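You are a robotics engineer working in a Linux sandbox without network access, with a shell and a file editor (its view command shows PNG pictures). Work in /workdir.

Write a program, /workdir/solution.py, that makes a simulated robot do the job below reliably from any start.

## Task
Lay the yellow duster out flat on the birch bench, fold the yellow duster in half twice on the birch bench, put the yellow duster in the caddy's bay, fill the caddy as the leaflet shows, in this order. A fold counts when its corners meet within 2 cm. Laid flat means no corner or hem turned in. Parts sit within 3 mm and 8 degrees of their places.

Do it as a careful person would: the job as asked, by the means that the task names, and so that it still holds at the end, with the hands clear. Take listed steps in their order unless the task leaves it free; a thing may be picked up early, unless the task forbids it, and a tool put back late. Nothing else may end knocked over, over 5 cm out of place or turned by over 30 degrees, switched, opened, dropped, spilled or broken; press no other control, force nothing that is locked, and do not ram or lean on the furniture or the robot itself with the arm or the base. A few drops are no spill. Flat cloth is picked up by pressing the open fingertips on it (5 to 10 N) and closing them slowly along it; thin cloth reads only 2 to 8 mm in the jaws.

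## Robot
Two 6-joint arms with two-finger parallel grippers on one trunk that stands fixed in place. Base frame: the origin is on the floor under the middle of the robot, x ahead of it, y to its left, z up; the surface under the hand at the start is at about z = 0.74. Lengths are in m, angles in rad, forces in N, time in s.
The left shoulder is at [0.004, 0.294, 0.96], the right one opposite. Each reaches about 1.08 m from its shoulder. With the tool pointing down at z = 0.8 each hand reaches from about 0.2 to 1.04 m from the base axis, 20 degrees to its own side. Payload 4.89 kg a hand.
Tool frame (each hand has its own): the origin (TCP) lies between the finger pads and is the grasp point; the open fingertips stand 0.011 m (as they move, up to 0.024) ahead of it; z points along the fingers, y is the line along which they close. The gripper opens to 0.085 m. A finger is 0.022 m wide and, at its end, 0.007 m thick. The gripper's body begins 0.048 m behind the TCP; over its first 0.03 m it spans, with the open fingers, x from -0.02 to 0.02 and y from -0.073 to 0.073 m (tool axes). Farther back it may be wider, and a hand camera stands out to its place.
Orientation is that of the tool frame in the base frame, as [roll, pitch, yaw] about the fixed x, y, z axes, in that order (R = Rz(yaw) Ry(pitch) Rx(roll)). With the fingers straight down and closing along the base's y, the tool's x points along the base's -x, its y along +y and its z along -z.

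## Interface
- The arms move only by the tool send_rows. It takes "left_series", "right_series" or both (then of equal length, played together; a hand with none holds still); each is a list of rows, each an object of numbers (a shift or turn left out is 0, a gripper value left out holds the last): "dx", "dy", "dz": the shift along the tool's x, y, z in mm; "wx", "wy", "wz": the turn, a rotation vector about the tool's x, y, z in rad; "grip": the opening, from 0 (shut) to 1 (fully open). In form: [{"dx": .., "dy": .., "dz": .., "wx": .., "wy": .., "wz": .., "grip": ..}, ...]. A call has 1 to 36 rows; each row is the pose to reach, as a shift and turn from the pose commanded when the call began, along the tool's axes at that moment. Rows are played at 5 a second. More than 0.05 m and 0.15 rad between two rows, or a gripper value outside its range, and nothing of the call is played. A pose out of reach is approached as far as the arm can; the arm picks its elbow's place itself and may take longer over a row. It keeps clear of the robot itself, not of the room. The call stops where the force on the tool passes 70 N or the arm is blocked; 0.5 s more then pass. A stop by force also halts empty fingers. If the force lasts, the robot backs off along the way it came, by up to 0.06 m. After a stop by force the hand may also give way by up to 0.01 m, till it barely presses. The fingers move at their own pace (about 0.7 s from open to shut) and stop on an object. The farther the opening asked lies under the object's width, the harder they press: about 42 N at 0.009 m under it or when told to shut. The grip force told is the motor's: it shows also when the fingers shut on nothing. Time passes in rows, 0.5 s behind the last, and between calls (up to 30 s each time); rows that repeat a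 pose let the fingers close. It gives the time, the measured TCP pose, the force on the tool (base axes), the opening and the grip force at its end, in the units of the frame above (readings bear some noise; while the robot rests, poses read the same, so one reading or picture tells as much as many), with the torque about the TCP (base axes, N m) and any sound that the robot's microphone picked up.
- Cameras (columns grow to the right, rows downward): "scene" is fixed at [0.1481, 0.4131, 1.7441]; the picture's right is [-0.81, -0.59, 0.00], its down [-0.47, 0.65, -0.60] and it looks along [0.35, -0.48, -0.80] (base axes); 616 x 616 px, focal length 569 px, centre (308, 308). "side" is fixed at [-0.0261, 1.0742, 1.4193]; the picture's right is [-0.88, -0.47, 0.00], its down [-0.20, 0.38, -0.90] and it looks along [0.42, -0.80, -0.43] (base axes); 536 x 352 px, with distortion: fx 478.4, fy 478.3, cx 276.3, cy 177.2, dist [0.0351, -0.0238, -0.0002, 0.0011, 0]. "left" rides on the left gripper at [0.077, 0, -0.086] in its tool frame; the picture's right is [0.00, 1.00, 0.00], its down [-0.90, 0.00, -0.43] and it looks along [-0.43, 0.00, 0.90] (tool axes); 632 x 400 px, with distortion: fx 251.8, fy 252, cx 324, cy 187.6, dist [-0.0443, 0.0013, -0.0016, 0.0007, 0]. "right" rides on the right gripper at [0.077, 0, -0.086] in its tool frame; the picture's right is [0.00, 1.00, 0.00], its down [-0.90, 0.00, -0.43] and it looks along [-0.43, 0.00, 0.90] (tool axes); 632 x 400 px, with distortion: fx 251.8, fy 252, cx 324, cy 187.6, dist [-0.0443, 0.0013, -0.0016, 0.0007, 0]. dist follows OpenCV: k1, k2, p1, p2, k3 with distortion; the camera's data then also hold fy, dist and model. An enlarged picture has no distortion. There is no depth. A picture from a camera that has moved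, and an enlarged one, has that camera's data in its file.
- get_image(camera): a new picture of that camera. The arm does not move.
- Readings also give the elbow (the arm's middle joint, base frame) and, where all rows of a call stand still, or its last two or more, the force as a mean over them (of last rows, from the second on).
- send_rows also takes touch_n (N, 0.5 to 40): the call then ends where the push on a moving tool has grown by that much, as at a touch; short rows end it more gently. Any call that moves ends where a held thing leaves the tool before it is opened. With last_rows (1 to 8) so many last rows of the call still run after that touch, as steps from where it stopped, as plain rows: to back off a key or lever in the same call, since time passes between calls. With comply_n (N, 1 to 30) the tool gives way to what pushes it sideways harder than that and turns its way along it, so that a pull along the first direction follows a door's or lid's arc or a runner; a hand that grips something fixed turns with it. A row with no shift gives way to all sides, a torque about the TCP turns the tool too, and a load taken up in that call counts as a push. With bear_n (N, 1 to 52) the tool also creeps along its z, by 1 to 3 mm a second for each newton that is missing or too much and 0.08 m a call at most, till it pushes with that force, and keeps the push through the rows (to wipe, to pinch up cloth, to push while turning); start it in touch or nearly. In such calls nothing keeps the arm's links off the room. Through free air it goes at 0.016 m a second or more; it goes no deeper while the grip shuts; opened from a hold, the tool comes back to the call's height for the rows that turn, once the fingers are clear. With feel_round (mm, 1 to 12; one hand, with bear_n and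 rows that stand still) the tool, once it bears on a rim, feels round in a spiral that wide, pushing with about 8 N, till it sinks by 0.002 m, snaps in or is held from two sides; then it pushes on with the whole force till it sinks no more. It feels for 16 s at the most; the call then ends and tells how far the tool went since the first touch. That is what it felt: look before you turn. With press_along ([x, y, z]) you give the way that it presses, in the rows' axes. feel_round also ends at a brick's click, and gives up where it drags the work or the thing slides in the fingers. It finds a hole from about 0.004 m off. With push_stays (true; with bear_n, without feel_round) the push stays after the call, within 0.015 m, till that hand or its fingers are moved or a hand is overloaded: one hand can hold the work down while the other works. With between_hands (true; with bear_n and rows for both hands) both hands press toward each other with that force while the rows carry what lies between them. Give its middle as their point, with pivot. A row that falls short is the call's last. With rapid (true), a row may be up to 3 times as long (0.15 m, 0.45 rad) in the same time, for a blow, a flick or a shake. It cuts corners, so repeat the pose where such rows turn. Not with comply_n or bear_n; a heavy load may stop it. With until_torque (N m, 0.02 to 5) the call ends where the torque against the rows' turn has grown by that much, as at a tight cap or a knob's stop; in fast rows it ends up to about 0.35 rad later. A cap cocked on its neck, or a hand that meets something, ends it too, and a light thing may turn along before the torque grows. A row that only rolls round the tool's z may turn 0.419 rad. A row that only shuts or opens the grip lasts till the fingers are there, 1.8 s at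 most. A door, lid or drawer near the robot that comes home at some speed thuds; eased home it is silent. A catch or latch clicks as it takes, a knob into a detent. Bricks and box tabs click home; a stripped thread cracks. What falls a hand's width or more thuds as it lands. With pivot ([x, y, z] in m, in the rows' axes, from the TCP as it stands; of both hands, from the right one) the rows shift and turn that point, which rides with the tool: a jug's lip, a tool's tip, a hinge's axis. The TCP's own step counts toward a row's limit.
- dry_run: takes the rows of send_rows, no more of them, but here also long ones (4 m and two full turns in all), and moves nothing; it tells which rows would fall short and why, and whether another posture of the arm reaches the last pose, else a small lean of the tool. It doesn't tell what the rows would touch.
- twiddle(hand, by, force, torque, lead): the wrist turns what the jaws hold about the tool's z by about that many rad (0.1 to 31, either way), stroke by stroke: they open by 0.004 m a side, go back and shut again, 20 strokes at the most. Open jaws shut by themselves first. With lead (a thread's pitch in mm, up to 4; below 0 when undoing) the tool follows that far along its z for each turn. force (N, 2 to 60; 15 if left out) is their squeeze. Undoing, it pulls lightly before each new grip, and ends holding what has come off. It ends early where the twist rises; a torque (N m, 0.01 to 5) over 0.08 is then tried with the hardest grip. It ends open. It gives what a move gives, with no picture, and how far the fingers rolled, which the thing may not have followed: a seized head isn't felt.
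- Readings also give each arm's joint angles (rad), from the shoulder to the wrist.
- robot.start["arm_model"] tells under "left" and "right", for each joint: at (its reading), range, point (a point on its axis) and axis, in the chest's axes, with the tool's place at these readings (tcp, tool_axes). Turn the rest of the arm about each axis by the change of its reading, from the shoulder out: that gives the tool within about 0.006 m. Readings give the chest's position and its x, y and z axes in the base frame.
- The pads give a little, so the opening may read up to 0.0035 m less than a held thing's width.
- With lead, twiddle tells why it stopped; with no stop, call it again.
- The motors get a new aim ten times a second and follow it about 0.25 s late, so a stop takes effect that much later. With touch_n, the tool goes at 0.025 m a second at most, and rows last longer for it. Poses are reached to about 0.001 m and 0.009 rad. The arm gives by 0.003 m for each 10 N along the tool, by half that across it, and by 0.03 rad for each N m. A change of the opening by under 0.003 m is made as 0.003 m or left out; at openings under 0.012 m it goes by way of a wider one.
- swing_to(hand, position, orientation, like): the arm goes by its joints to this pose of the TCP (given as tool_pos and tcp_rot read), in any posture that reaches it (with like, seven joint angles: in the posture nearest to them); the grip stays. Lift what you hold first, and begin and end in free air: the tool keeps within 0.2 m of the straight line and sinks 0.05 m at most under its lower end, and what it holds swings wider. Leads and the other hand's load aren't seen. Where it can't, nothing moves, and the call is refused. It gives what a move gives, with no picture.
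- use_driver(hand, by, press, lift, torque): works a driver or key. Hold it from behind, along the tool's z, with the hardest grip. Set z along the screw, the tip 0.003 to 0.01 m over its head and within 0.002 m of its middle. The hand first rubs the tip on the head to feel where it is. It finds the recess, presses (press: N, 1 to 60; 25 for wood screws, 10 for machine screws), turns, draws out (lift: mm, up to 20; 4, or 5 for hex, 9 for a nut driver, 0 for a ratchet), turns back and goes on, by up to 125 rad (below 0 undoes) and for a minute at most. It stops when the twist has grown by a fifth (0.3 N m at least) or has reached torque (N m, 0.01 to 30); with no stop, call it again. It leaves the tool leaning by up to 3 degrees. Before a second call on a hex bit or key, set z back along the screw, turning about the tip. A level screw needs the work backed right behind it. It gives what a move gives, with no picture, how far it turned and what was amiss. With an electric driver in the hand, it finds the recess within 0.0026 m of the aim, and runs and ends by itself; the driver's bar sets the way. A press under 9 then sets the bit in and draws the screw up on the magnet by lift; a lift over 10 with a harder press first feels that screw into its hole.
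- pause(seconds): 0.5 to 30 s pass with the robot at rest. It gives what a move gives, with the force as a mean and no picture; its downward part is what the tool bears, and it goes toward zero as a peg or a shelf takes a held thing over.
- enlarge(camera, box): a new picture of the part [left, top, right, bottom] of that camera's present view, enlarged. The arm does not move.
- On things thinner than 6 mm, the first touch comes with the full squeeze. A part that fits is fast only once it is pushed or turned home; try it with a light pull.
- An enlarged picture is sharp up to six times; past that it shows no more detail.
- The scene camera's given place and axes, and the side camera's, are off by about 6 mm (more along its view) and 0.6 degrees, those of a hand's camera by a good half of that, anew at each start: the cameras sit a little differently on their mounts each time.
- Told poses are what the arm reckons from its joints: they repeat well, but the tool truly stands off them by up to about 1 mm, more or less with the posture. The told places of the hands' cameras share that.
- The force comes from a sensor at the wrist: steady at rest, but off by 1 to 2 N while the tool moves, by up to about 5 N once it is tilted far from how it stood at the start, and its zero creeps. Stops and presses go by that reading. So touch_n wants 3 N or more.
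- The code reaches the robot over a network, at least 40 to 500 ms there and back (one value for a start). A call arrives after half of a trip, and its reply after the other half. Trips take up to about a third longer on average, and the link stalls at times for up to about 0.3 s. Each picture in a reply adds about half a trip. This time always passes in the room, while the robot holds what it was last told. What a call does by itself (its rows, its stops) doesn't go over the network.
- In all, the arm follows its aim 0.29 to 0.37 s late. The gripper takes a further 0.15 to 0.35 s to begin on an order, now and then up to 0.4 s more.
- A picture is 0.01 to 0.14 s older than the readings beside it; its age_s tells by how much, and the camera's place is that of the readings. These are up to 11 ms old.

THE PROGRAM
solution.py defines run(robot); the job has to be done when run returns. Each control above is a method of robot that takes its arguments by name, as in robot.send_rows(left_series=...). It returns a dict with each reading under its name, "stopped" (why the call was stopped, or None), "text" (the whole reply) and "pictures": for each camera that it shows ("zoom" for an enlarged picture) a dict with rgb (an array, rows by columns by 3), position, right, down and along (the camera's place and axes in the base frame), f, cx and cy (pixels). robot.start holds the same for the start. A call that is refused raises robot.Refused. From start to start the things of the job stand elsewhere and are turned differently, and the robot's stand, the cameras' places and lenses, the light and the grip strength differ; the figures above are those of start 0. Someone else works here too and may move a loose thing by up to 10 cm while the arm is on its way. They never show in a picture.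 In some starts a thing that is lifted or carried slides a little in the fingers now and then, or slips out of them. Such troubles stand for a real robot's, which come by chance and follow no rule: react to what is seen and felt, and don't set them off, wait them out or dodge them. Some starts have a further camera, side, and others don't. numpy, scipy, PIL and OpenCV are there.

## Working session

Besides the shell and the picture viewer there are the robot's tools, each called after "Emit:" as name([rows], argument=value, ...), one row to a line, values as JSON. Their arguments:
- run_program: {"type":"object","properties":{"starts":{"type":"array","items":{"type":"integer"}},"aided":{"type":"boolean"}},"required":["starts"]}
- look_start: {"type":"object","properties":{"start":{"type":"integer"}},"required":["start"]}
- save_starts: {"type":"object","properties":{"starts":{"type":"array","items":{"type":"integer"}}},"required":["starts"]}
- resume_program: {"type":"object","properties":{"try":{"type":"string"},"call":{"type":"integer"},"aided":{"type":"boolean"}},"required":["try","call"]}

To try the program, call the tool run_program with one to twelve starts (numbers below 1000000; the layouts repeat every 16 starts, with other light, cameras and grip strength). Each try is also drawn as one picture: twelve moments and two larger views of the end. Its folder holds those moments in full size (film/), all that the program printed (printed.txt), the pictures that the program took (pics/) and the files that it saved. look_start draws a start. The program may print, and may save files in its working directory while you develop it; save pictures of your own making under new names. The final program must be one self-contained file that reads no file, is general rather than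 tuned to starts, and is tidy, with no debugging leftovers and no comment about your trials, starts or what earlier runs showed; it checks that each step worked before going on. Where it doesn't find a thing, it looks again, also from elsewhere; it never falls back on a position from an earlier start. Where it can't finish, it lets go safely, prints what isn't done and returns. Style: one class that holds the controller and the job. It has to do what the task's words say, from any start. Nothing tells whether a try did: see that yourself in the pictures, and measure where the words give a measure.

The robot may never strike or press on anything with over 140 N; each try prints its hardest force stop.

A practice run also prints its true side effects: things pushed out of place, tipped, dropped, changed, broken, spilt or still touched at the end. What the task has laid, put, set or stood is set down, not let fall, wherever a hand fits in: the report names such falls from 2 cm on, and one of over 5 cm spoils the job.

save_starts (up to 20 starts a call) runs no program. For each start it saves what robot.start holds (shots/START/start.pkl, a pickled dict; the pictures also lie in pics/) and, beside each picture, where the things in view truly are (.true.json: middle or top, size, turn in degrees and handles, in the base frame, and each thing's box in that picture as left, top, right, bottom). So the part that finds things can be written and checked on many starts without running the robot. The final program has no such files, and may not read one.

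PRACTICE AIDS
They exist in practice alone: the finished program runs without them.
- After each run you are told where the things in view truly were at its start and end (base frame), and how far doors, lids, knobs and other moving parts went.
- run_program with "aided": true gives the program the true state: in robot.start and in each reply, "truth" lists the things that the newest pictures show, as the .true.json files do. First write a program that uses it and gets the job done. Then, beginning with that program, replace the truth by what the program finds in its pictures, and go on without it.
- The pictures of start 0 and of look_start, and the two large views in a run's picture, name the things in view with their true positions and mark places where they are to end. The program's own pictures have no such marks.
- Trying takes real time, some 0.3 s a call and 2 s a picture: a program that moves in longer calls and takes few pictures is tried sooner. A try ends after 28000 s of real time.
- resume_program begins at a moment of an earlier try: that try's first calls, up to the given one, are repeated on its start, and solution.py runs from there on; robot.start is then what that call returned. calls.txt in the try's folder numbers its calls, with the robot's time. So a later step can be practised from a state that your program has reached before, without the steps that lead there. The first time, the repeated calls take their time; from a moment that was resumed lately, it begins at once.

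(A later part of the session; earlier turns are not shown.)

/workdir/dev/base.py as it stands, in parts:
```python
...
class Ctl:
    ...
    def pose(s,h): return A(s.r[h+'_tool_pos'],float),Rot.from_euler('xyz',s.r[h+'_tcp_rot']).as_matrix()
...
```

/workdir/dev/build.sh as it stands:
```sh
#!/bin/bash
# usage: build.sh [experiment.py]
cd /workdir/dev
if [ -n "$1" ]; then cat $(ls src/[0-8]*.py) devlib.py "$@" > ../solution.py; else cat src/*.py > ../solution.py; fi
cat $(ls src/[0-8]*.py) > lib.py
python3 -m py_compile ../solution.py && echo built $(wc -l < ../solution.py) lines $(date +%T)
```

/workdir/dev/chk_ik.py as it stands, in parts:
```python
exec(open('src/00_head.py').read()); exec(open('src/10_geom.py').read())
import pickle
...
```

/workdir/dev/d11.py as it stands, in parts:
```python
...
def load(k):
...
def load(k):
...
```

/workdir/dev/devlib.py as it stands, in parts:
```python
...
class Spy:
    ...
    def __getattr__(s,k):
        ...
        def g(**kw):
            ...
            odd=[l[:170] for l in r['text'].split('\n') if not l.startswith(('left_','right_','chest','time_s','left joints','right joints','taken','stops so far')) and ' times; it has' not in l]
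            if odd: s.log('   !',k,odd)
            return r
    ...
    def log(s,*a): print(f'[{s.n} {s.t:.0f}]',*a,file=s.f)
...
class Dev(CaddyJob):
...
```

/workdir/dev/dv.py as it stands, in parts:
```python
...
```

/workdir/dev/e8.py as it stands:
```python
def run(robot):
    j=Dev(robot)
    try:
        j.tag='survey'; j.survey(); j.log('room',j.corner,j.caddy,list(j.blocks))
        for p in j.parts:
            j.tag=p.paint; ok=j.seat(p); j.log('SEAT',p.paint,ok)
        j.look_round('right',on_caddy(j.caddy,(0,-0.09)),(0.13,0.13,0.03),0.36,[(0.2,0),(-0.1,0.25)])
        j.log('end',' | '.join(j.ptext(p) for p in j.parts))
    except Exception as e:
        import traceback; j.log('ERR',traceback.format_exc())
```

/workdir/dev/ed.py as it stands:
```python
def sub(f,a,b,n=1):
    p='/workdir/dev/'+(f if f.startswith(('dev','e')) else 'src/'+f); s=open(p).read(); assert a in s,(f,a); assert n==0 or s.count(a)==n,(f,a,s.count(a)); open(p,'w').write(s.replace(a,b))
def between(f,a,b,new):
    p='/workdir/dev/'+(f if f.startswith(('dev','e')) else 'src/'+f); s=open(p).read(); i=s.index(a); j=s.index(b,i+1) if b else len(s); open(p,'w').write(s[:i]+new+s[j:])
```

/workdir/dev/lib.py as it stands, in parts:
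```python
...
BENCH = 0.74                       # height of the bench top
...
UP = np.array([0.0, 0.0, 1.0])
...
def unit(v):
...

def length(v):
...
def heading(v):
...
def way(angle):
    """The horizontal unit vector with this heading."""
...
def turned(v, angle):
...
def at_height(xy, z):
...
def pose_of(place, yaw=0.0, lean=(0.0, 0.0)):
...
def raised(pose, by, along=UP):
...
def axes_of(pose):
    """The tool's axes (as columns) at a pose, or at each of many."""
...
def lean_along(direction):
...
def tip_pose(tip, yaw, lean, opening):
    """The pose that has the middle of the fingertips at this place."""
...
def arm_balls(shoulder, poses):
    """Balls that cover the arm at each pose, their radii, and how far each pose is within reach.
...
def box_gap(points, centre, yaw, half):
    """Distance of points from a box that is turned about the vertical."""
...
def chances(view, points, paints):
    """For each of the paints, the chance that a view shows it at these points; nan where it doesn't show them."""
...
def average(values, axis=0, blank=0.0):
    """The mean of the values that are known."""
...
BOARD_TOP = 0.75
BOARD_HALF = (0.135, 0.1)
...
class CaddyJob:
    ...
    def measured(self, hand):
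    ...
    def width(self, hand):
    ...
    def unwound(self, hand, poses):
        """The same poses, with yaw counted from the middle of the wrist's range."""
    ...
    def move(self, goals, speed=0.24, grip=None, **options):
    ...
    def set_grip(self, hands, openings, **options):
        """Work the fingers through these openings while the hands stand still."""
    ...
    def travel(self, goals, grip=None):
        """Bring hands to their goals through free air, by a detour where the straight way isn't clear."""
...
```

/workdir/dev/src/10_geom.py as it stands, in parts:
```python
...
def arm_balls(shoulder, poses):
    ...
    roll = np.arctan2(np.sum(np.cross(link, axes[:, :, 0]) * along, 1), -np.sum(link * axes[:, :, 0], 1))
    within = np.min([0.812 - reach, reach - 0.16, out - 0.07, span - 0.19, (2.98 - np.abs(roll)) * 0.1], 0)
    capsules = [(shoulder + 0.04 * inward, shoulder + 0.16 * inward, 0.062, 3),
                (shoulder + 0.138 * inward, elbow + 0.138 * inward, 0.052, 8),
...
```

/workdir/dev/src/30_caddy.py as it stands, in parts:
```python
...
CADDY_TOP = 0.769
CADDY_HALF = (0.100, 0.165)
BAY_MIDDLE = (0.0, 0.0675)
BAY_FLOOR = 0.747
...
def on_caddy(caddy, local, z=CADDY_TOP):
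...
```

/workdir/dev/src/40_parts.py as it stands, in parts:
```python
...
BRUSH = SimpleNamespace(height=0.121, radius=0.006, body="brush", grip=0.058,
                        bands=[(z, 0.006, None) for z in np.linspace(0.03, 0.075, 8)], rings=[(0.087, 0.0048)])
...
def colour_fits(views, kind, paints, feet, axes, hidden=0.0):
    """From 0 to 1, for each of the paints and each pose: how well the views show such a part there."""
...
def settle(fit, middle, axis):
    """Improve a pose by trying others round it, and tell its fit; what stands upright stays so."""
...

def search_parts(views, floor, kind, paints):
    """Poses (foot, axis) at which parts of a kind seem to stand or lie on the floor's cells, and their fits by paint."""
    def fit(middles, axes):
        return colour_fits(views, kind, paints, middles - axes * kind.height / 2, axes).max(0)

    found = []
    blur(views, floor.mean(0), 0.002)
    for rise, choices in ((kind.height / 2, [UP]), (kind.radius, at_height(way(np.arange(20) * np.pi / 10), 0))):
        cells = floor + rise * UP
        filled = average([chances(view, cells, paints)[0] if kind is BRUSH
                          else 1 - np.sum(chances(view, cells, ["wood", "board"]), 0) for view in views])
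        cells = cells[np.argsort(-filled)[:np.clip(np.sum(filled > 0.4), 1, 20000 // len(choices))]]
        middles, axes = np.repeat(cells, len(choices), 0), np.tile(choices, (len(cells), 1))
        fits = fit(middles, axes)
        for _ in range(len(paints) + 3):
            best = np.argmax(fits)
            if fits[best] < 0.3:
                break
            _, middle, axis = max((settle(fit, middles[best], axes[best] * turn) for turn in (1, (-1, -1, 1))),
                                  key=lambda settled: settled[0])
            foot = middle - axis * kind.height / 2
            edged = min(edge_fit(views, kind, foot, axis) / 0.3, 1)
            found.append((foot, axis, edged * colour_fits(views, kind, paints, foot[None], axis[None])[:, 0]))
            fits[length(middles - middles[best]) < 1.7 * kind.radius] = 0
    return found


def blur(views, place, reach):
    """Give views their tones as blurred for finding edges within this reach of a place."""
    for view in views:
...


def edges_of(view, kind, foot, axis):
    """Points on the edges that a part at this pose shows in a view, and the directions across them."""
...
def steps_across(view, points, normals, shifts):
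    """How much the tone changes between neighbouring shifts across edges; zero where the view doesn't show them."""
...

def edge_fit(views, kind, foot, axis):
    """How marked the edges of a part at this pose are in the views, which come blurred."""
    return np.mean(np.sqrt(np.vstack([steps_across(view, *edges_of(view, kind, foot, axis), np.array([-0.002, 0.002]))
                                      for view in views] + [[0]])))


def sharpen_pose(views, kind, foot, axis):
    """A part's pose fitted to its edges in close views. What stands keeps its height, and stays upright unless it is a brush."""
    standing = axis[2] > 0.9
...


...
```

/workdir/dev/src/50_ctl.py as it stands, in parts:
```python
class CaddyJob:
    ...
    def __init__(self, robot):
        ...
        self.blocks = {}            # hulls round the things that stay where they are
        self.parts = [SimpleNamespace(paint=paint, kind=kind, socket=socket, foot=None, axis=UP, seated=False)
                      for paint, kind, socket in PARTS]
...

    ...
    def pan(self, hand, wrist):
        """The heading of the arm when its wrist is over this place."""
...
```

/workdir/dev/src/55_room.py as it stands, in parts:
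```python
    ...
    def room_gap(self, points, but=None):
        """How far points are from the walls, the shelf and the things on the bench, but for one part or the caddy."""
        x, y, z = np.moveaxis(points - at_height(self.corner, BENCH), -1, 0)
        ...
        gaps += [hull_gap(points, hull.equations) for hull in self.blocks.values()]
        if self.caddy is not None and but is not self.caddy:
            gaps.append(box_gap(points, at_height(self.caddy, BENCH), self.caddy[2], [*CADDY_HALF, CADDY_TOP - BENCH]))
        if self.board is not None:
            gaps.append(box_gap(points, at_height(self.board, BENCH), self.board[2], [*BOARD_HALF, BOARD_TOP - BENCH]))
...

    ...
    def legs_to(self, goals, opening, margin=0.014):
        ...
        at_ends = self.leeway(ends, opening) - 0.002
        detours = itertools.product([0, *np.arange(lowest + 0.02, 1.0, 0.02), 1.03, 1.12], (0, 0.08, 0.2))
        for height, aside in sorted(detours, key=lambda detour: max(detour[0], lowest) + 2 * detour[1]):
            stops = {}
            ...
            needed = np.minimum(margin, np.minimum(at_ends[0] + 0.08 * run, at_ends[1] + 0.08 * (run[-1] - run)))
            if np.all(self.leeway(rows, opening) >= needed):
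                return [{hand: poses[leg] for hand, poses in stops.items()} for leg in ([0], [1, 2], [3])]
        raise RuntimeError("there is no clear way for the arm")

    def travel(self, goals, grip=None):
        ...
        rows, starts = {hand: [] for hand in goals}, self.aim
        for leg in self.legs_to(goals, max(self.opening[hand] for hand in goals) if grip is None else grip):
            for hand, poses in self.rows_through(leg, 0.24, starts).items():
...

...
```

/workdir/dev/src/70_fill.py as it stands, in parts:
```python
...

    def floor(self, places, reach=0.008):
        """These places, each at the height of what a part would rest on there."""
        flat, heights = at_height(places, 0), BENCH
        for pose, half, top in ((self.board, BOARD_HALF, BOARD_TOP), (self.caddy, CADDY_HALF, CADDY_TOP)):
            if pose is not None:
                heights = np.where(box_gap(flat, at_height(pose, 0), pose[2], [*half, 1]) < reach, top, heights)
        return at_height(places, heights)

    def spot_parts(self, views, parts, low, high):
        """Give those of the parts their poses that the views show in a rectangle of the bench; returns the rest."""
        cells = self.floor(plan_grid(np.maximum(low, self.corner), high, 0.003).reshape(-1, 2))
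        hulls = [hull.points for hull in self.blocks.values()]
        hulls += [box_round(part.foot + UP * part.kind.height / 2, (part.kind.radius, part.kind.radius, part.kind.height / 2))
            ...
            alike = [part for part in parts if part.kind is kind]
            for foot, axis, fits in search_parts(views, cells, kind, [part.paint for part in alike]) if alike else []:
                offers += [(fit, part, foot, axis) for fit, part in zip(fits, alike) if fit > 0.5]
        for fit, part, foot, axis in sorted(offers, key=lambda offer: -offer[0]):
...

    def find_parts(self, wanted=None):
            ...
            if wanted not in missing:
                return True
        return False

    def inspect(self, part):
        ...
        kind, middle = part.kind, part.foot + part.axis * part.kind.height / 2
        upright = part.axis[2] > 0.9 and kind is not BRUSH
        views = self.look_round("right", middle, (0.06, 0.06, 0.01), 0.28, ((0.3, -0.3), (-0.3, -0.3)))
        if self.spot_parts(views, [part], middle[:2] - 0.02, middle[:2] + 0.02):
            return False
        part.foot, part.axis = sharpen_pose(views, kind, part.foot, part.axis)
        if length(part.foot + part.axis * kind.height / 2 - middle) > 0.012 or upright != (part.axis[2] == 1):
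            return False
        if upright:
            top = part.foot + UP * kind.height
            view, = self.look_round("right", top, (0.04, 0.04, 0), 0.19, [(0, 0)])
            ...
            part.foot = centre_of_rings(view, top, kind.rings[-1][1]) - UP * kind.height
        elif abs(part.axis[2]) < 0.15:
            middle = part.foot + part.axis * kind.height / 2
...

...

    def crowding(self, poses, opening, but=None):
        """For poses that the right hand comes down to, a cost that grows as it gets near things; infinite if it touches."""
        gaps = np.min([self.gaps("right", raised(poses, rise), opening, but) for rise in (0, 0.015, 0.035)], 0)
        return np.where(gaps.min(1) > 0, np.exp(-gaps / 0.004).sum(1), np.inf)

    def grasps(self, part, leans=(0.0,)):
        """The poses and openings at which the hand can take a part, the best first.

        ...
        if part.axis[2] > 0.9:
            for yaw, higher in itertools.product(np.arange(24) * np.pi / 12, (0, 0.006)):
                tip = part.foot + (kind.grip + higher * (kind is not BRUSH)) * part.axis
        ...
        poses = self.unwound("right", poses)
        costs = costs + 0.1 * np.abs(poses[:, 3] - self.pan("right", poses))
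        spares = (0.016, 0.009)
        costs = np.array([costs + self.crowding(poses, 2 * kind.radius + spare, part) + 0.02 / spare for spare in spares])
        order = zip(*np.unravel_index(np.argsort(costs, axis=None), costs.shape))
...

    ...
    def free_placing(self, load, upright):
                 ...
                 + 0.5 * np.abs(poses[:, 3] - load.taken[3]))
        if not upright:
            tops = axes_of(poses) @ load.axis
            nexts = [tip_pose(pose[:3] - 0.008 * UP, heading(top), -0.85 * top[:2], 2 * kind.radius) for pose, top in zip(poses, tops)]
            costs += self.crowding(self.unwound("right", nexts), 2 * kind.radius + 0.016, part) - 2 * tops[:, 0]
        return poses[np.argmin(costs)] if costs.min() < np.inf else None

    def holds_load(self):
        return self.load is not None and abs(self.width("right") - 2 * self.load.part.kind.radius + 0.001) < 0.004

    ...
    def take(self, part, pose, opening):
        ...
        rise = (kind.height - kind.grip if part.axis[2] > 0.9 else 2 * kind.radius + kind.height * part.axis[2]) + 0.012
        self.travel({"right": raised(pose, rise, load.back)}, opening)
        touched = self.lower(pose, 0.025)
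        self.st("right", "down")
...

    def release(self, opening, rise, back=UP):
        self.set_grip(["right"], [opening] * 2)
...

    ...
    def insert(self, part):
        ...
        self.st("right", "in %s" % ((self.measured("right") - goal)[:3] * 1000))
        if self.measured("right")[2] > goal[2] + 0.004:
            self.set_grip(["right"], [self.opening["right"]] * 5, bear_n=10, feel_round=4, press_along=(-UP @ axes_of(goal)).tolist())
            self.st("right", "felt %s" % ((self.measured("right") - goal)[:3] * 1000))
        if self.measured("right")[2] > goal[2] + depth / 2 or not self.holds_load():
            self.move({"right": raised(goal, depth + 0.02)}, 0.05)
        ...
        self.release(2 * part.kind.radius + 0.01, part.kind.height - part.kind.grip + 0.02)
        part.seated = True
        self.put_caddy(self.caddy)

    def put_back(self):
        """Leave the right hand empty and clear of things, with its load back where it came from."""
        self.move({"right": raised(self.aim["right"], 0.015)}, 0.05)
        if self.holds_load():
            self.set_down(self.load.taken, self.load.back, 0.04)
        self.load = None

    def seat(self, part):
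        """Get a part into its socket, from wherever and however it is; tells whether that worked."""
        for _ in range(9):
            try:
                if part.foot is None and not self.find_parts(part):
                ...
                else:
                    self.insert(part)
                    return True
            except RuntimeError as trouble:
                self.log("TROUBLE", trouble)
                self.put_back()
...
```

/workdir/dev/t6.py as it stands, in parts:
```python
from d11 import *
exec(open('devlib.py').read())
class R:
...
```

```bash
cd /workdir/dev && python3 - <<'E'
from ed import *
between('40_parts.py','def search_parts','def blur','''def search_parts(views, floor, kind, paints):
    """Where parts of a kind seem to stand or lie on the floor's cells: foot, axis, fits by paint and fit of the edges."""
    def fit(middles, axes):
        return colour_fits(views, kind, paints, middles - axes * kind.height / 2, axes).max(0)

    found = []
    for rise, choices in ((kind.height / 2, [UP]), (kind.radius, at_height(way(np.arange(20) * np.pi / 10), 0))):
        cells = floor + rise * UP
        filled = average([chances(view, cells, paints)[0] if kind is BRUSH
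                          else 1 - np.sum(chances(view, cells, ["wood", "board"]), 0) for view in views])
        cells = cells[np.argsort(-filled)[:np.clip(np.sum(filled > 0.4), 1, 20000 // len(choices))]]
        middles, axes = np.repeat(cells, len(choices), 0), np.tile(choices, (len(cells), 1))
        fits = fit(middles, axes)
        for _ in range(len(paints) + 3):
            best = np.argmax(fits)
            if fits[best] < 0.3:
                break
            settled, middle, axis = max((settle(fit, middles[best], axes[best] * turn) for turn in (1, (-1, -1, 1))),
                                        key=lambda result: result[0])
            fits[length(middles - middles[best]) < 1.7 * kind.radius] = 0
            if settled > 0.45:
                foot = middle - axis * kind.height / 2
                by_paint = colour_fits(views, kind, paints, foot[None], axis[None])[:, 0]
                foot, axis = sharpen_pose(views, kind, foot, axis)
                found.append((foot, axis, by_paint, edge_fit(views, kind, foot, axis)))
    return found


''')
between('40_parts.py','def edge_fit','def sharpen_pose','''def edge_fit(views, kind, foot, axis):
    """How marked the edges of a part at this pose are in the views."""
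    blur(views, foot, 0.002)
    return np.mean(np.sqrt(np.vstack([steps_across(view, *edges_of(view, kind, foot, axis), np.array([-0.002, 0.002]))
                                      for view in views] + [[0]])))


''')
sub('70_fill.py','''for foot, axis, fits in search_parts(views, cells, kind, [part.paint for part in alike]) if alike else []:
                offers += [(fit, part, foot, axis) for fit, part in zip(fits, alike) if fit > 0.5]''','''for foot, axis, fits, edges in search_parts(views, cells, kind, [part.paint for part in alike]) if alike else []:
                offers += [(fit ** 2 * edges, part, foot, axis) for fit, part in zip(fits, alike) if fit * min(edges / 0.33, 1) > 0.5]''')
sub('70_fill.py','''        upright = part.axis[2] > 0.9 and kind is not BRUSH
''','')
sub('70_fill.py','''        part.foot, part.axis = sharpen_pose(views, kind, part.foot, part.axis)
        if length(part.foot + part.axis * kind.height / 2 - middle) > 0.012 or upright != (part.axis[2] == 1):
            return False
        if upright:
''','''        seen = part.foot + part.axis * kind.height / 2
        if length(seen[:2] - middle[:2]) > 0.014:
            return False
        resting = self.floor(seen, 0) + UP * kind.radius
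        if part.axis[2] == 1 and kind is not BRUSH:
''')
between('70_fill.py','        elif abs(part.axis[2]) < 0.15:','        return True','''        elif abs(part.axis[2]) < 0.15 and length(seen - resting) < 0.004:
            part.axis = at_height(unit(part.axis[:2]), 0)
            part.foot = resting - part.axis * kind.height / 2
''')
between('70_fill.py','    def floor','    def spot_parts','''    def floor(self, places, reach=0.008):
        """These places, each at the height of what a part would rest on there."""
        tops = [(self.caddy, self.caddy[2], np.add(CADDY_HALF, reach), CADDY_TOP),
                (on_caddy(self.caddy, BAY_MIDDLE), self.caddy[2], np.subtract(BAY_HALF, 0.012), BAY_FLOOR + 0.008)]
        if self.board is not None:
            tops.insert(0, (self.board, self.board[2], np.add(BOARD_HALF, reach), BOARD_TOP))
        heights = BENCH
        for middle, yaw, half, top in tops:
            heights = np.where(np.all(np.abs(turned(places[..., :2] - middle[:2], -yaw)) < half, -1), top, heights)
        return at_height(places, heights)

''')
sub('30_caddy.py','BAY_MIDDLE = (0.0, 0.0675)','BAY_MIDDLE = (0.0, 0.067)\nBAY_HALF = (0.094, 0.092)')
sub('40_parts.py','-0.056)','-0.0558)'); sub('40_parts.py','-0.123)','-0.1228)',0); sub('40_parts.py','0.0865','0.0868',0)
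sub('55_room.py','''        if self.caddy is not None and but is not self.caddy:
            gaps.append(box_gap(points, at_height(self.caddy, BENCH), self.caddy[2], [*CADDY_HALF, CADDY_TOP - BENCH]))
''','''        if self.caddy is not None:
            gaps.append(np.maximum(box_gap(points, at_height(self.caddy, BENCH), self.caddy[2], [*CADDY_HALF, CADDY_TOP - BENCH]),
                                   -box_gap(points, on_caddy(self.caddy, BAY_MIDDLE, BENCH), self.caddy[2], [*BAY_HALF, 1])))
''')
sub('55_room.py','but for one part or the caddy','but for one part')
sub('55_room.py','(0, 0.08, 0.2))','(0, -0.08, 0.08, -0.16, 0.2))')
sub('55_room.py','2 * detour[1]','2 * abs(detour[1])')
sub('55_room.py','''            if np.all(self.leeway(rows, opening) >= needed):
                return [{hand: poses[leg] for hand, poses in stops.items()} for leg in ([0], [1, 2], [3])]
        raise RuntimeError("there is no clear way for the arm")
''','''            gaps = self.leeway(rows, opening)
            ways.append((np.min(gaps - needed), gaps.min(), stops))
            if ways[-1][0] >= 0:
                break
        spare, gap, stops = max(ways, key=lambda tried: tried[0])
        if spare < 0 and gap < min(0.002, *at_ends):
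            raise RuntimeError("there is no clear way for the arm")
        return [{hand: poses[leg] for hand, poses in stops.items()} for leg in ([0], [1, 2], [3])]
''')
sub('55_room.py','''        for height, aside in sorted(''','''        ways = []
        for height, aside in sorted(''')
sub('55_room.py','max(self.opening[hand] for hand in goals) if grip','max(map(self.width, goals)) if grip')
between('70_fill.py','    def crowding','    def grasps','''    def crowding(self, poses, opening, but=None):
        """For poses that the right hand comes down to, a cost that grows as it gets near things; infinite if it touches."""
        gaps = np.min([self.gaps("right", raised(poses, rise), opening, but) for rise in (0, 0.015, 0.035)], 0)
        scales = 0.003 + 0.15 * self.balls("right", poses[0], opening)[1]
        return np.where(gaps.min(1) > 0, np.exp(-np.maximum(gaps, 0) / scales).sum(1), np.inf)

''')
between('70_fill.py','            for yaw, higher in','        else:\n            toward','''            for yaw, higher, lean in itertools.product(np.arange(24) * np.pi / 12, (0, 0.006), (0, -0.2, 0.2, -0.4, 0.4)):
                tip = part.foot + (kind.grip + higher * (kind is not BRUSH)) * part.axis
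                choices.append((tip_pose(tip, yaw, lean_along(-part.axis) + lean * way(yaw), 2 * kind.radius),
                                100 * higher + 10 * abs(lean)))
''')
between('70_fill.py','        if not upright:\n            tops','        return poses[np.argmin','''        tops = axes_of(poses) @ load.axis
        tips = poses[:, :3] + axes_of(poses) @ load.foot + (kind.grip - 0.003) * tops
        nexts = [tip_pose(tip, heading(top) * (not upright), -0.85 * top[:2], 2 * kind.radius) for tip, top in zip(tips, tops)]
        costs += self.crowding(self.unwound("right", nexts), 2 * kind.radius + 0.016, part) - 2 * tops[:, 0]
''')
sub('70_fill.py','''return self.load is not None and abs(self.width("right") - 2 * self.load.part.kind.radius + 0.001) < 0.004''','''return self.load is not None and self.width("right") > 0.004''')
between('70_fill.py','        touched = self.lower(pose, 0.025)','    def release','''        if not self.lower(pose, 0.025) and length(self.measured("right")[:3] - pose[:3]) < 0.003:
            self.set_grip(["right"], [0, 0])
            self.st("right", "gripped")
            if abs(self.width("right") - 2 * kind.radius + 0.001) < 0.004:
                self.load, part.foot = self.load_of(part, self.measured("right")), None
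                return self.move({"right": raised(pose, 0.04 if kind is BRUSH else 0.012, load.back)}, 0.06)
        self.st("right", "missed")
        self.release(opening, rise, load.back)
        raise RuntimeError("the hand missed a part")

''')
between('70_fill.py','        if self.measured("right")[2] > goal[2] + 0.004:','        if self.measured("right")[2] > goal[2] + depth / 2','''        for sunk, options in ((0.002, {}), (depth - 0.008, {"feel_round": 4}), (0.002, {})):
            if self.measured("right")[2] > goal[2] + sunk and self.holds_load():
                self.set_grip(["right"], [0] * 14, bear_n=11, press_along=(-UP @ axes_of(goal)).tolist(), **options)
                self.st("right", "felt %s %s" % (options, (self.measured("right") - goal)[:3] * 1000))
''')
sub('70_fill.py','''        part.seated = True
        self.put_caddy(self.caddy)
''','''        part.seated = True
        self.put_caddy(self.caddy)
        self.check_sockets()

    def check_sockets(self):
        """Look at the caddy, and strike off the parts that don't stand in their sockets."""
        seated = [part for part in self.parts if part.seated]
        slants = turned(np.array([(0.15, 0.35), (-0.15, -0.35)]), self.caddy[2])
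        views = self.look_round("right", on_caddy(self.caddy, (0, -0.1)), (0.11, 0.11, 0.02), 0.32, slants)
        if not any([self.sight_caddy(view) for view in views]):
            self.log("caddy unseen")
        self.log("sockets", np.array([colour_fits(views, part.kind, [part.paint], part.foot[None], UP[None], 0.022)[0, 0] for part in seated]).round(2),
                 np.array([length(sharpen_pose(views, part.kind, part.foot, UP)[0] - part.foot) * 1000 for part in seated]).round(1))
''')
sub('70_fill.py','''                    self.insert(part)
                    return True
''','''                    self.insert(part)
                    if part.seated:
                        return True
''')
E
cat > e9.py <<'E'
def run(robot):
    j=Dev(robot); h='right'; n=0
    for y in (-0.1,-0.2,-0.3):
      for yaw,lean in ((3.14,0.85),(3.14,0.5),(0,0.85),(0,0)):
        last=None
        for x in np.arange(0.5,0.15,-0.02):
            p=j.unwound(h,pose_of((x,y,0.77),yaw,(lean,0))); A=axes_of(j.aim[h])
            st=np.r_[(p[:3]-j.aim[h][:3])@A*1000,Rotation.from_matrix(A.T@axes_of(p)).as_rotvec()]
            r=robot.dry_run(right_series=[dict(zip(("dx","dy","dz","wx","wy","wz"),st.tolist()))])
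            if n==0: j.log(list(r),r['text']); n=1
            if 'short' in r['text'] and 'no row' not in r['text'].lower():
                j.log(y,yaw,lean,round(x,2),arm_balls(j.shoulder[h],p[None])[2],r['text'][:260]); break
E
./build.sh e9.py
```

```text
built 1629 lines 16:03:02
```

Emit:
run_program(starts=[16])

```text
start 16: the program ran to its end; ended at 8 s after 108 calls; force stops 0; side effects: none; picture: runs/014_start16/film.png
truly, at the start (base frame, m): yellow duster middle [0.462, 0.335, 0.758], its own corners [[0.462, 0.3, 0.741], [0.361, 0.349, 0.751], [0.391, 0.268, 0.77], [0.593, 0.308, 0.741]], 29% lying open; birch bench top [0.685, 0.07, 0.74], turned 90.0 degrees; caddy's bay top [0.522, 0.105, 0.747], turned -40.0 degrees; finishing caddy middle [0.479, 0.053, 0.754], turned -40.0 degrees; pine stain bottle middle [0.529, -0.273, 0.783], turned -105.0 degrees; cherry stain bottle middle [0.432, -0.406, 0.752], turned 2.0 degrees; mahogany stain bottle middle [0.37, -0.171, 0.783], turned -170.0 degrees; walnut stain bottle middle [0.302, -0.306, 0.752], turned -90.0 degrees; ebony stain bottle middle [0.435, -0.335, 0.783], turned 110.0 degrees; clear wax jar middle [0.374, -0.246, 0.772], turned -3.0 degrees; dark wax jar middle [0.51, -0.205, 0.772], turned -90.0 degrees; gilt cream jar middle [0.44, -0.27, 0.772], turned -90.0 degrees; stubby wax brush middle [0.58, -0.238, 0.81], turned -90.0 degrees; stubby wax brush middle [0.58, -0.302, 0.81], turned -90.0 degrees; caddy leaflet middle [0.799, 0.128, 0.873], turned -97.0 degrees; stain board middle [0.475, -0.27, 0.756], turned -90.0 degrees
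truly, at the end (base frame, m): yellow duster middle [0.462, 0.335, 0.758], its own corners [[0.462, 0.3, 0.741], [0.361, 0.349, 0.751], [0.391, 0.268, 0.77], [0.593, 0.308, 0.741]], 29% lying open; birch bench top [0.685, 0.07, 0.74], turned 90.0 degrees; caddy's bay top [0.522, 0.105, 0.747], turned -40.0 degrees; finishing caddy middle [0.479, 0.053, 0.754], turned -40.0 degrees; pine stain bottle middle [0.529, -0.273, 0.783], turned -105.0 degrees; cherry stain bottle middle [0.432, -0.406, 0.752], turned 2.0 degrees; mahogany stain bottle middle [0.37, -0.171, 0.783], turned -170.0 degrees; walnut stain bottle middle [0.302, -0.306, 0.752], turned -90.0 degrees; ebony stain bottle middle [0.435, -0.335, 0.783], turned 110.0 degrees; clear wax jar middle [0.374, -0.246, 0.772], turned -3.0 degrees; dark wax jar middle [0.51, -0.205, 0.772], turned -90.0 degrees; gilt cream jar middle [0.44, -0.27, 0.772], turned -90.0 degrees; stubby wax brush middle [0.58, -0.238, 0.81], turned -90.0 degrees; stubby wax brush middle [0.58, -0.302, 0.81], turned -90.0 degrees; caddy leaflet middle [0.799, 0.128, 0.873], turned -97.0 degrees; stain board middle [0.475, -0.27, 0.756], turned -90.0 degrees
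```

```bash
cd /workdir/dev && grep -v '!' ../runs/014_start16/log.txt | cut -c1-330 | head -24
```

```text
[0 0] ['stopped', 'text', 'every row is in reach', 'pictures'] every row is in reach
[0 0] -0.1 3.14 0.85 0.26 [0.0573] right hand would fall short: row 1 (row 1: the arm would meet the robot's body; short by 0.018 m and 0.122 rad; no clear posture reaches the last pose from here; it does with the tool turned by [-0.122, 0.192, -0.14] rad about the base axes)
[0 0] -0.1 3.14 0.5 0.18 [0.0333] right hand would fall short: row 1 (row 1: the arm would meet the robot's body; short by 0.026 m and 0.175 rad; no clear posture reaches the last pose from here; it does with the tool turned by [0.0, 0.524, 0.0] rad about the base axes)
[0 0] -0.1 0 0.85 0.3 [0.0687] right hand would fall short: row 1 (row 1: the arm would meet the robot's body; short by 0.151 m and 0.297 rad; no clear posture reaches the last pose from here; it does with the tool turned by [0.0, 0.262, 0.0] rad about the base axes)
[0 0] -0.1 0 0 0.16 [0.0537] right hand would fall short: row 1 (row 1: the arm would meet the robot's body; short by 0.032 m and 0.0 rad; no clear posture reaches the last pose from here)
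[0 0] -0.2 3.14 0.85 0.42 [0.011] right hand would fall short: row 1 (row 1: the arm would meet the robot's body; short by 0.005 m and 0.035 rad; no clear posture reaches the last pose from here; it does with the tool turned by [0.175, 0.0, 0.192] rad about the base axes)
[0 0] -0.2 3.14 0.5 0.34 [-0.0084] right hand would fall short: row 1 (row 1: the arm would meet the robot's body; short by 0.031 m and 0.262 rad; another posture of the arm reaches the last pose)
[0 0] -0.2 0 0.85 0.42 [0.0476] right hand would fall short: row 1 (row 1: the arm would meet the robot's body; short by 0.004 m and 0.017 rad; no clear posture reaches the last pose from here; it does with the tool turned by [-0.175, 0.0, -0.192] rad about the base axes)
[0 0] -0.2 0 0 0.22 [-0.0138] right hand would fall short: row 1 (row 1: the arm would meet the robot's body; short by 0.017 m and 0.0 rad; no clear posture reaches the last pose from here; it does with the tool turned by [-0.262, 0.0, 0.0] rad about the base axes)
[0 0] -0.3 3.14 0.85 0.5 [-0.0127] right hand would fall short: row 1 (row 1: joint 6 at its end (1 is at the shoulder); short by 0.011 m and 0.105 rad; another posture of the arm reaches the last pose)
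[0 0] -0.3 3.14 0.5 0.5 [-0.0125] right hand would fall short: row 1 (row 1: joint 6 at its end (1 is at the shoulder); short by 0.011 m and 0.105 rad; another posture of the arm reaches the last pose)
[0 0] -0.3 0 0.85 0.48 [0.0353] right hand would fall short: row 1 (row 1: the arm would meet the robot's body; short by 0.011 m and 0.035 rad; no clear posture reaches the last pose from here; it does with the tool turned by [-0.175, 0.0, -0.192] rad about the base axes)
[0 0] -0.3 0 0 0.3 [-0.0178] right hand would fall short: row 1 (row 1: the arm would meet the robot's body; short by 0.015 m and 0.0 rad; no clear posture reaches the last pose from here; it does with the tool turned by [-0.262, 0.0, 0.0] rad about the base axes)
```

```bash
cd /workdir/dev && python3 - <<'E'
from dv import *
sh=np.array([0.06,-0.42,0.96])
for y,yaw,lean,x in ((-.1,3.14,.85,.26),(-.1,3.14,.5,.18),(-.1,0,.85,.3),(-.1,0,0,.16),(-.2,3.14,.85,.42),(-.2,3.14,.5,.34),(-.2,0,.85,.42),(-.2,0,0,.22),(-.3,0,.85,.48),(-.3,0,0,.3)):
    out=''
    for dx in (0,.02):
        c,r,w=arm_balls(sh,pose_of((x+dx,y,.77),yaw,(lean,0))[None]); c=c[0]; k=14+np.argmin(c[14:,0]-r[14:]); k2=3+np.argmax(c[3:14,1]+r[3:14])
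        out+=f' | low {k} {c[k].round(3)} upper {c[11].round(2)} wrist-shoulder {np.min(length(c[24:,None]-c[None,:11])-r[24:,None]-r[:11]):.3f}'
    print(y,yaw,lean,x,out)
E
```

```text
-0.1 3.14 0.85 0.26  | low 29 [ 0.029 -0.193  0.873] upper [ 0.07 -0.09  1.26] wrist-shoulder 0.099 | low 29 [ 0.044 -0.188  0.869] upper [ 0.09 -0.08  1.26] wrist-shoulder 0.105
-0.1 3.14 0.5 0.18  | low 29 [ 0.014 -0.205  0.955] upper [-0.   -0.2   1.35] wrist-shoulder 0.068 | low 29 [ 0.028 -0.201  0.952] upper [ 0.01 -0.2   1.35] wrist-shoulder 0.070
-0.1 0 0.85 0.3  | low 29 [ 0.061 -0.183  0.865] upper [ 0.11 -0.08  1.26] wrist-shoulder 0.111 | low 29 [ 0.078 -0.178  0.861] upper [ 0.13 -0.09  1.25] wrist-shoulder 0.118
-0.1 0 0 0.16  | low 29 [ 0.081 -0.191  1.012] upper [-0.01 -0.27  1.38] wrist-shoulder 0.084 | low 29 [ 0.097 -0.187  1.012] upper [ 0.   -0.26  1.38] wrist-shoulder 0.090
-0.2 3.14 0.85 0.42  | low 29 [ 0.162 -0.232  0.843] upper [ 0.32 -0.15  1.22] wrist-shoulder 0.060 | low 29 [ 0.181 -0.23   0.842] upper [ 0.32 -0.16  1.22] wrist-shoulder 0.074
-0.2 3.14 0.5 0.34  | low 29 [ 0.126 -0.244  0.929] upper [ 0.2  -0.19  1.32] wrist-shoulder 0.034 | low 29 [ 0.145 -0.241  0.928] upper [ 0.2  -0.2   1.33] wrist-shoulder 0.048
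-0.2 0 0.85 0.42  | low 29 [ 0.162 -0.232  0.843] upper [ 0.32 -0.15  1.22] wrist-shoulder 0.060 | low 29 [ 0.181 -0.23   0.842] upper [ 0.32 -0.16  1.22] wrist-shoulder 0.074
-0.2 0 0 0.22  | low 14 [ 0.071 -0.407  1.385] upper [ 0.01 -0.28  1.38] wrist-shoulder 0.021 | low 14 [ 0.083 -0.403  1.384] upper [ 0.03 -0.27  1.38] wrist-shoulder 0.033
-0.3 0 0.85 0.48  | low 29 [ 0.219 -0.295  0.84 ] upper [ 0.42 -0.29  1.2 ] wrist-shoulder 0.041 | low 29 [ 0.239 -0.296  0.84 ] upper [ 0.41 -0.29  1.21] wrist-shoulder 0.060
-0.3 0 0 0.3  | low 14 [ 0.072 -0.414  1.385] upper [ 0.08 -0.27  1.38] wrist-shoulder 0.017 | low 14 [ 0.09  -0.415  1.384] upper [ 0.1  -0.27  1.38] wrist-shoulder 0.035
```

```bash
cd /workdir/dev && python3 - <<'E'
from ed import *
sub('10_geom.py','''    within = np.min([0.812 - reach, reach - 0.16, out - 0.07, span - 0.19, (2.98 - np.abs(roll)) * 0.1], 0)
''','''    within = np.min([0.812 - reach, reach - 0.162 + 0.65 * np.minimum(up, 0), out - 0.07, span - 0.19,
                     knuckle[:, 0] - 0.11, (2.98 - np.abs(roll)) * 0.1], 0)
''')
sub('50_ctl.py','axis=UP, seated=False)','axis=UP, seated=False, tried=[])')
sub('70_fill.py','''        costs = costs + 0.1 * np.abs(poses[:, 3] - self.pan("right", poses))
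''','''        costs = costs + 0.1 * np.abs(poses[:, 3] - self.pan("right", poses))
        costs += sum(8 * (length((poses - pose) * (10, 10, 10, 1, 1, 1)) < 0.35) for pose in part.tried)
''')
sub('70_fill.py','''        self.travel({"right": raised(pose, rise, load.back)}, opening)
''','''        part.tried.append(pose)
        self.travel({"right": raised(pose, rise, load.back)}, opening)
''')
sub('devlib.py',"if odd: s.log","if odd and 'changed by as much' not in odd[0]: s.log")
E
./build.sh e8.py; python3 t6.py
```

```text
built 1630 lines 16:06:31
16 7.0 [ 1. -8.] ['leaflet', 'shirt'] 3.6 2.8 ['S182', 'LFalse 0.00/0.00 d0.08', 'S452', 'LFalse 0.30/0.30 d0.18', 'S424', 'S408', 'S344', 'S450', 'S412', 'S452']
17 6.8 [-3. -3.] ['leaflet', 'shirt'] 4.1 5.0 ['LFalse 0.00/0.00 d0.36', 'S418', 'S433', 'LTrue 0.70/0.87 d0.09', 'S448', 'LFalse 0.00/0.00 d0.01', 'S400', 'S236', 'S420', 'S456']
18 7.1 [-2. -0.] ['leaflet', 'shirt'] 3.7 5.3 ['LFalse 0.00/0.00 d0.19', 'LTrue 0.70/0.87 d0.02', 'S440', 'LTrue 0.85/0.72 d0.04', 'S452', 'S420', 'S400', 'S288', 'S420', 'S452']
19 6.5 [-0.  2.] ['leaflet', 'shirt'] 4.4 4.0 ['S400', 'LFalse 0.00/0.00 d0.55', 'S444', 'LFalse 0.00/0.00 d0.56', 'LFalse 0.00/0.00 d0.46', 'LFalse 0.00/0.00 d0.06', 'LFalse 0.00/0.00 d0.38', 'S452', 'S416', 'S456']
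21 7.2 [4. 0.] ['leaflet', 'shirt'] 4.8 6.6 ['LFalse 0.00/0.00 d0.15', 'S366', 'LFalse 0.00/0.00 d0.42', 'S226', 'S416', 'LFalse 0.00/0.00 d0.18', 'LFalse 0.00/0.00 d0.23', 'S440', 'S436', 'S456']
23 6.1 [-1. -2.] ['leaflet', 'shirt'] 3.7 3.3 ['S254', 'LTrue 0.20/0.97 d0.15', 'S290', 'LFalse 0.00/0.00 d0.10', 'S460', 'S452', 'S356', 'LFalse 0.00/0.00 d0.25', 'S428', 'S448']
24 7.0 [-1. -1.] ['leaflet', 'shirt'] 3.9 2.9 ['LFalse 0.00/0.00 d0.11', 'S300', 'S410', 'S444', 'S292', 'LFalse 0.00/0.00 d0.06', 'S440', 'S416', 'S448', 'S452']
25 6.5 [0. 1.] ['leaflet', 'shirt'] 3.4 3.1 ['S452', 'S400', 'LTrue 0.70/0.87 d0.02', 'LFalse 0.00/0.00 d0.21', 'S452', 'LFalse 0.00/0.00 d0.21', 'S202', 'S452', 'S420', 'S452']
27 6.8 [-3.  2.] ['leaflet', 'shirt'] 4.1 2.8 ['S194', 'S186', 'LTrue 0.70/0.87 d0.17', 'S392', 'S420', 'S192', 'LFalse 0.30/0.30 d0.22', 'S444', 'S428', 'S452']
30 6.3 [ 6. -1.] ['leaflet', 'shirt'] 3.6 2.8 ['S308', 'S432', 'S444', 'S460', 'S222', 'LFalse 0.00/0.00 d0.04', 'S460', 'LTrue 0.70/0.87 d0.04', 'S404', 'S460']
```

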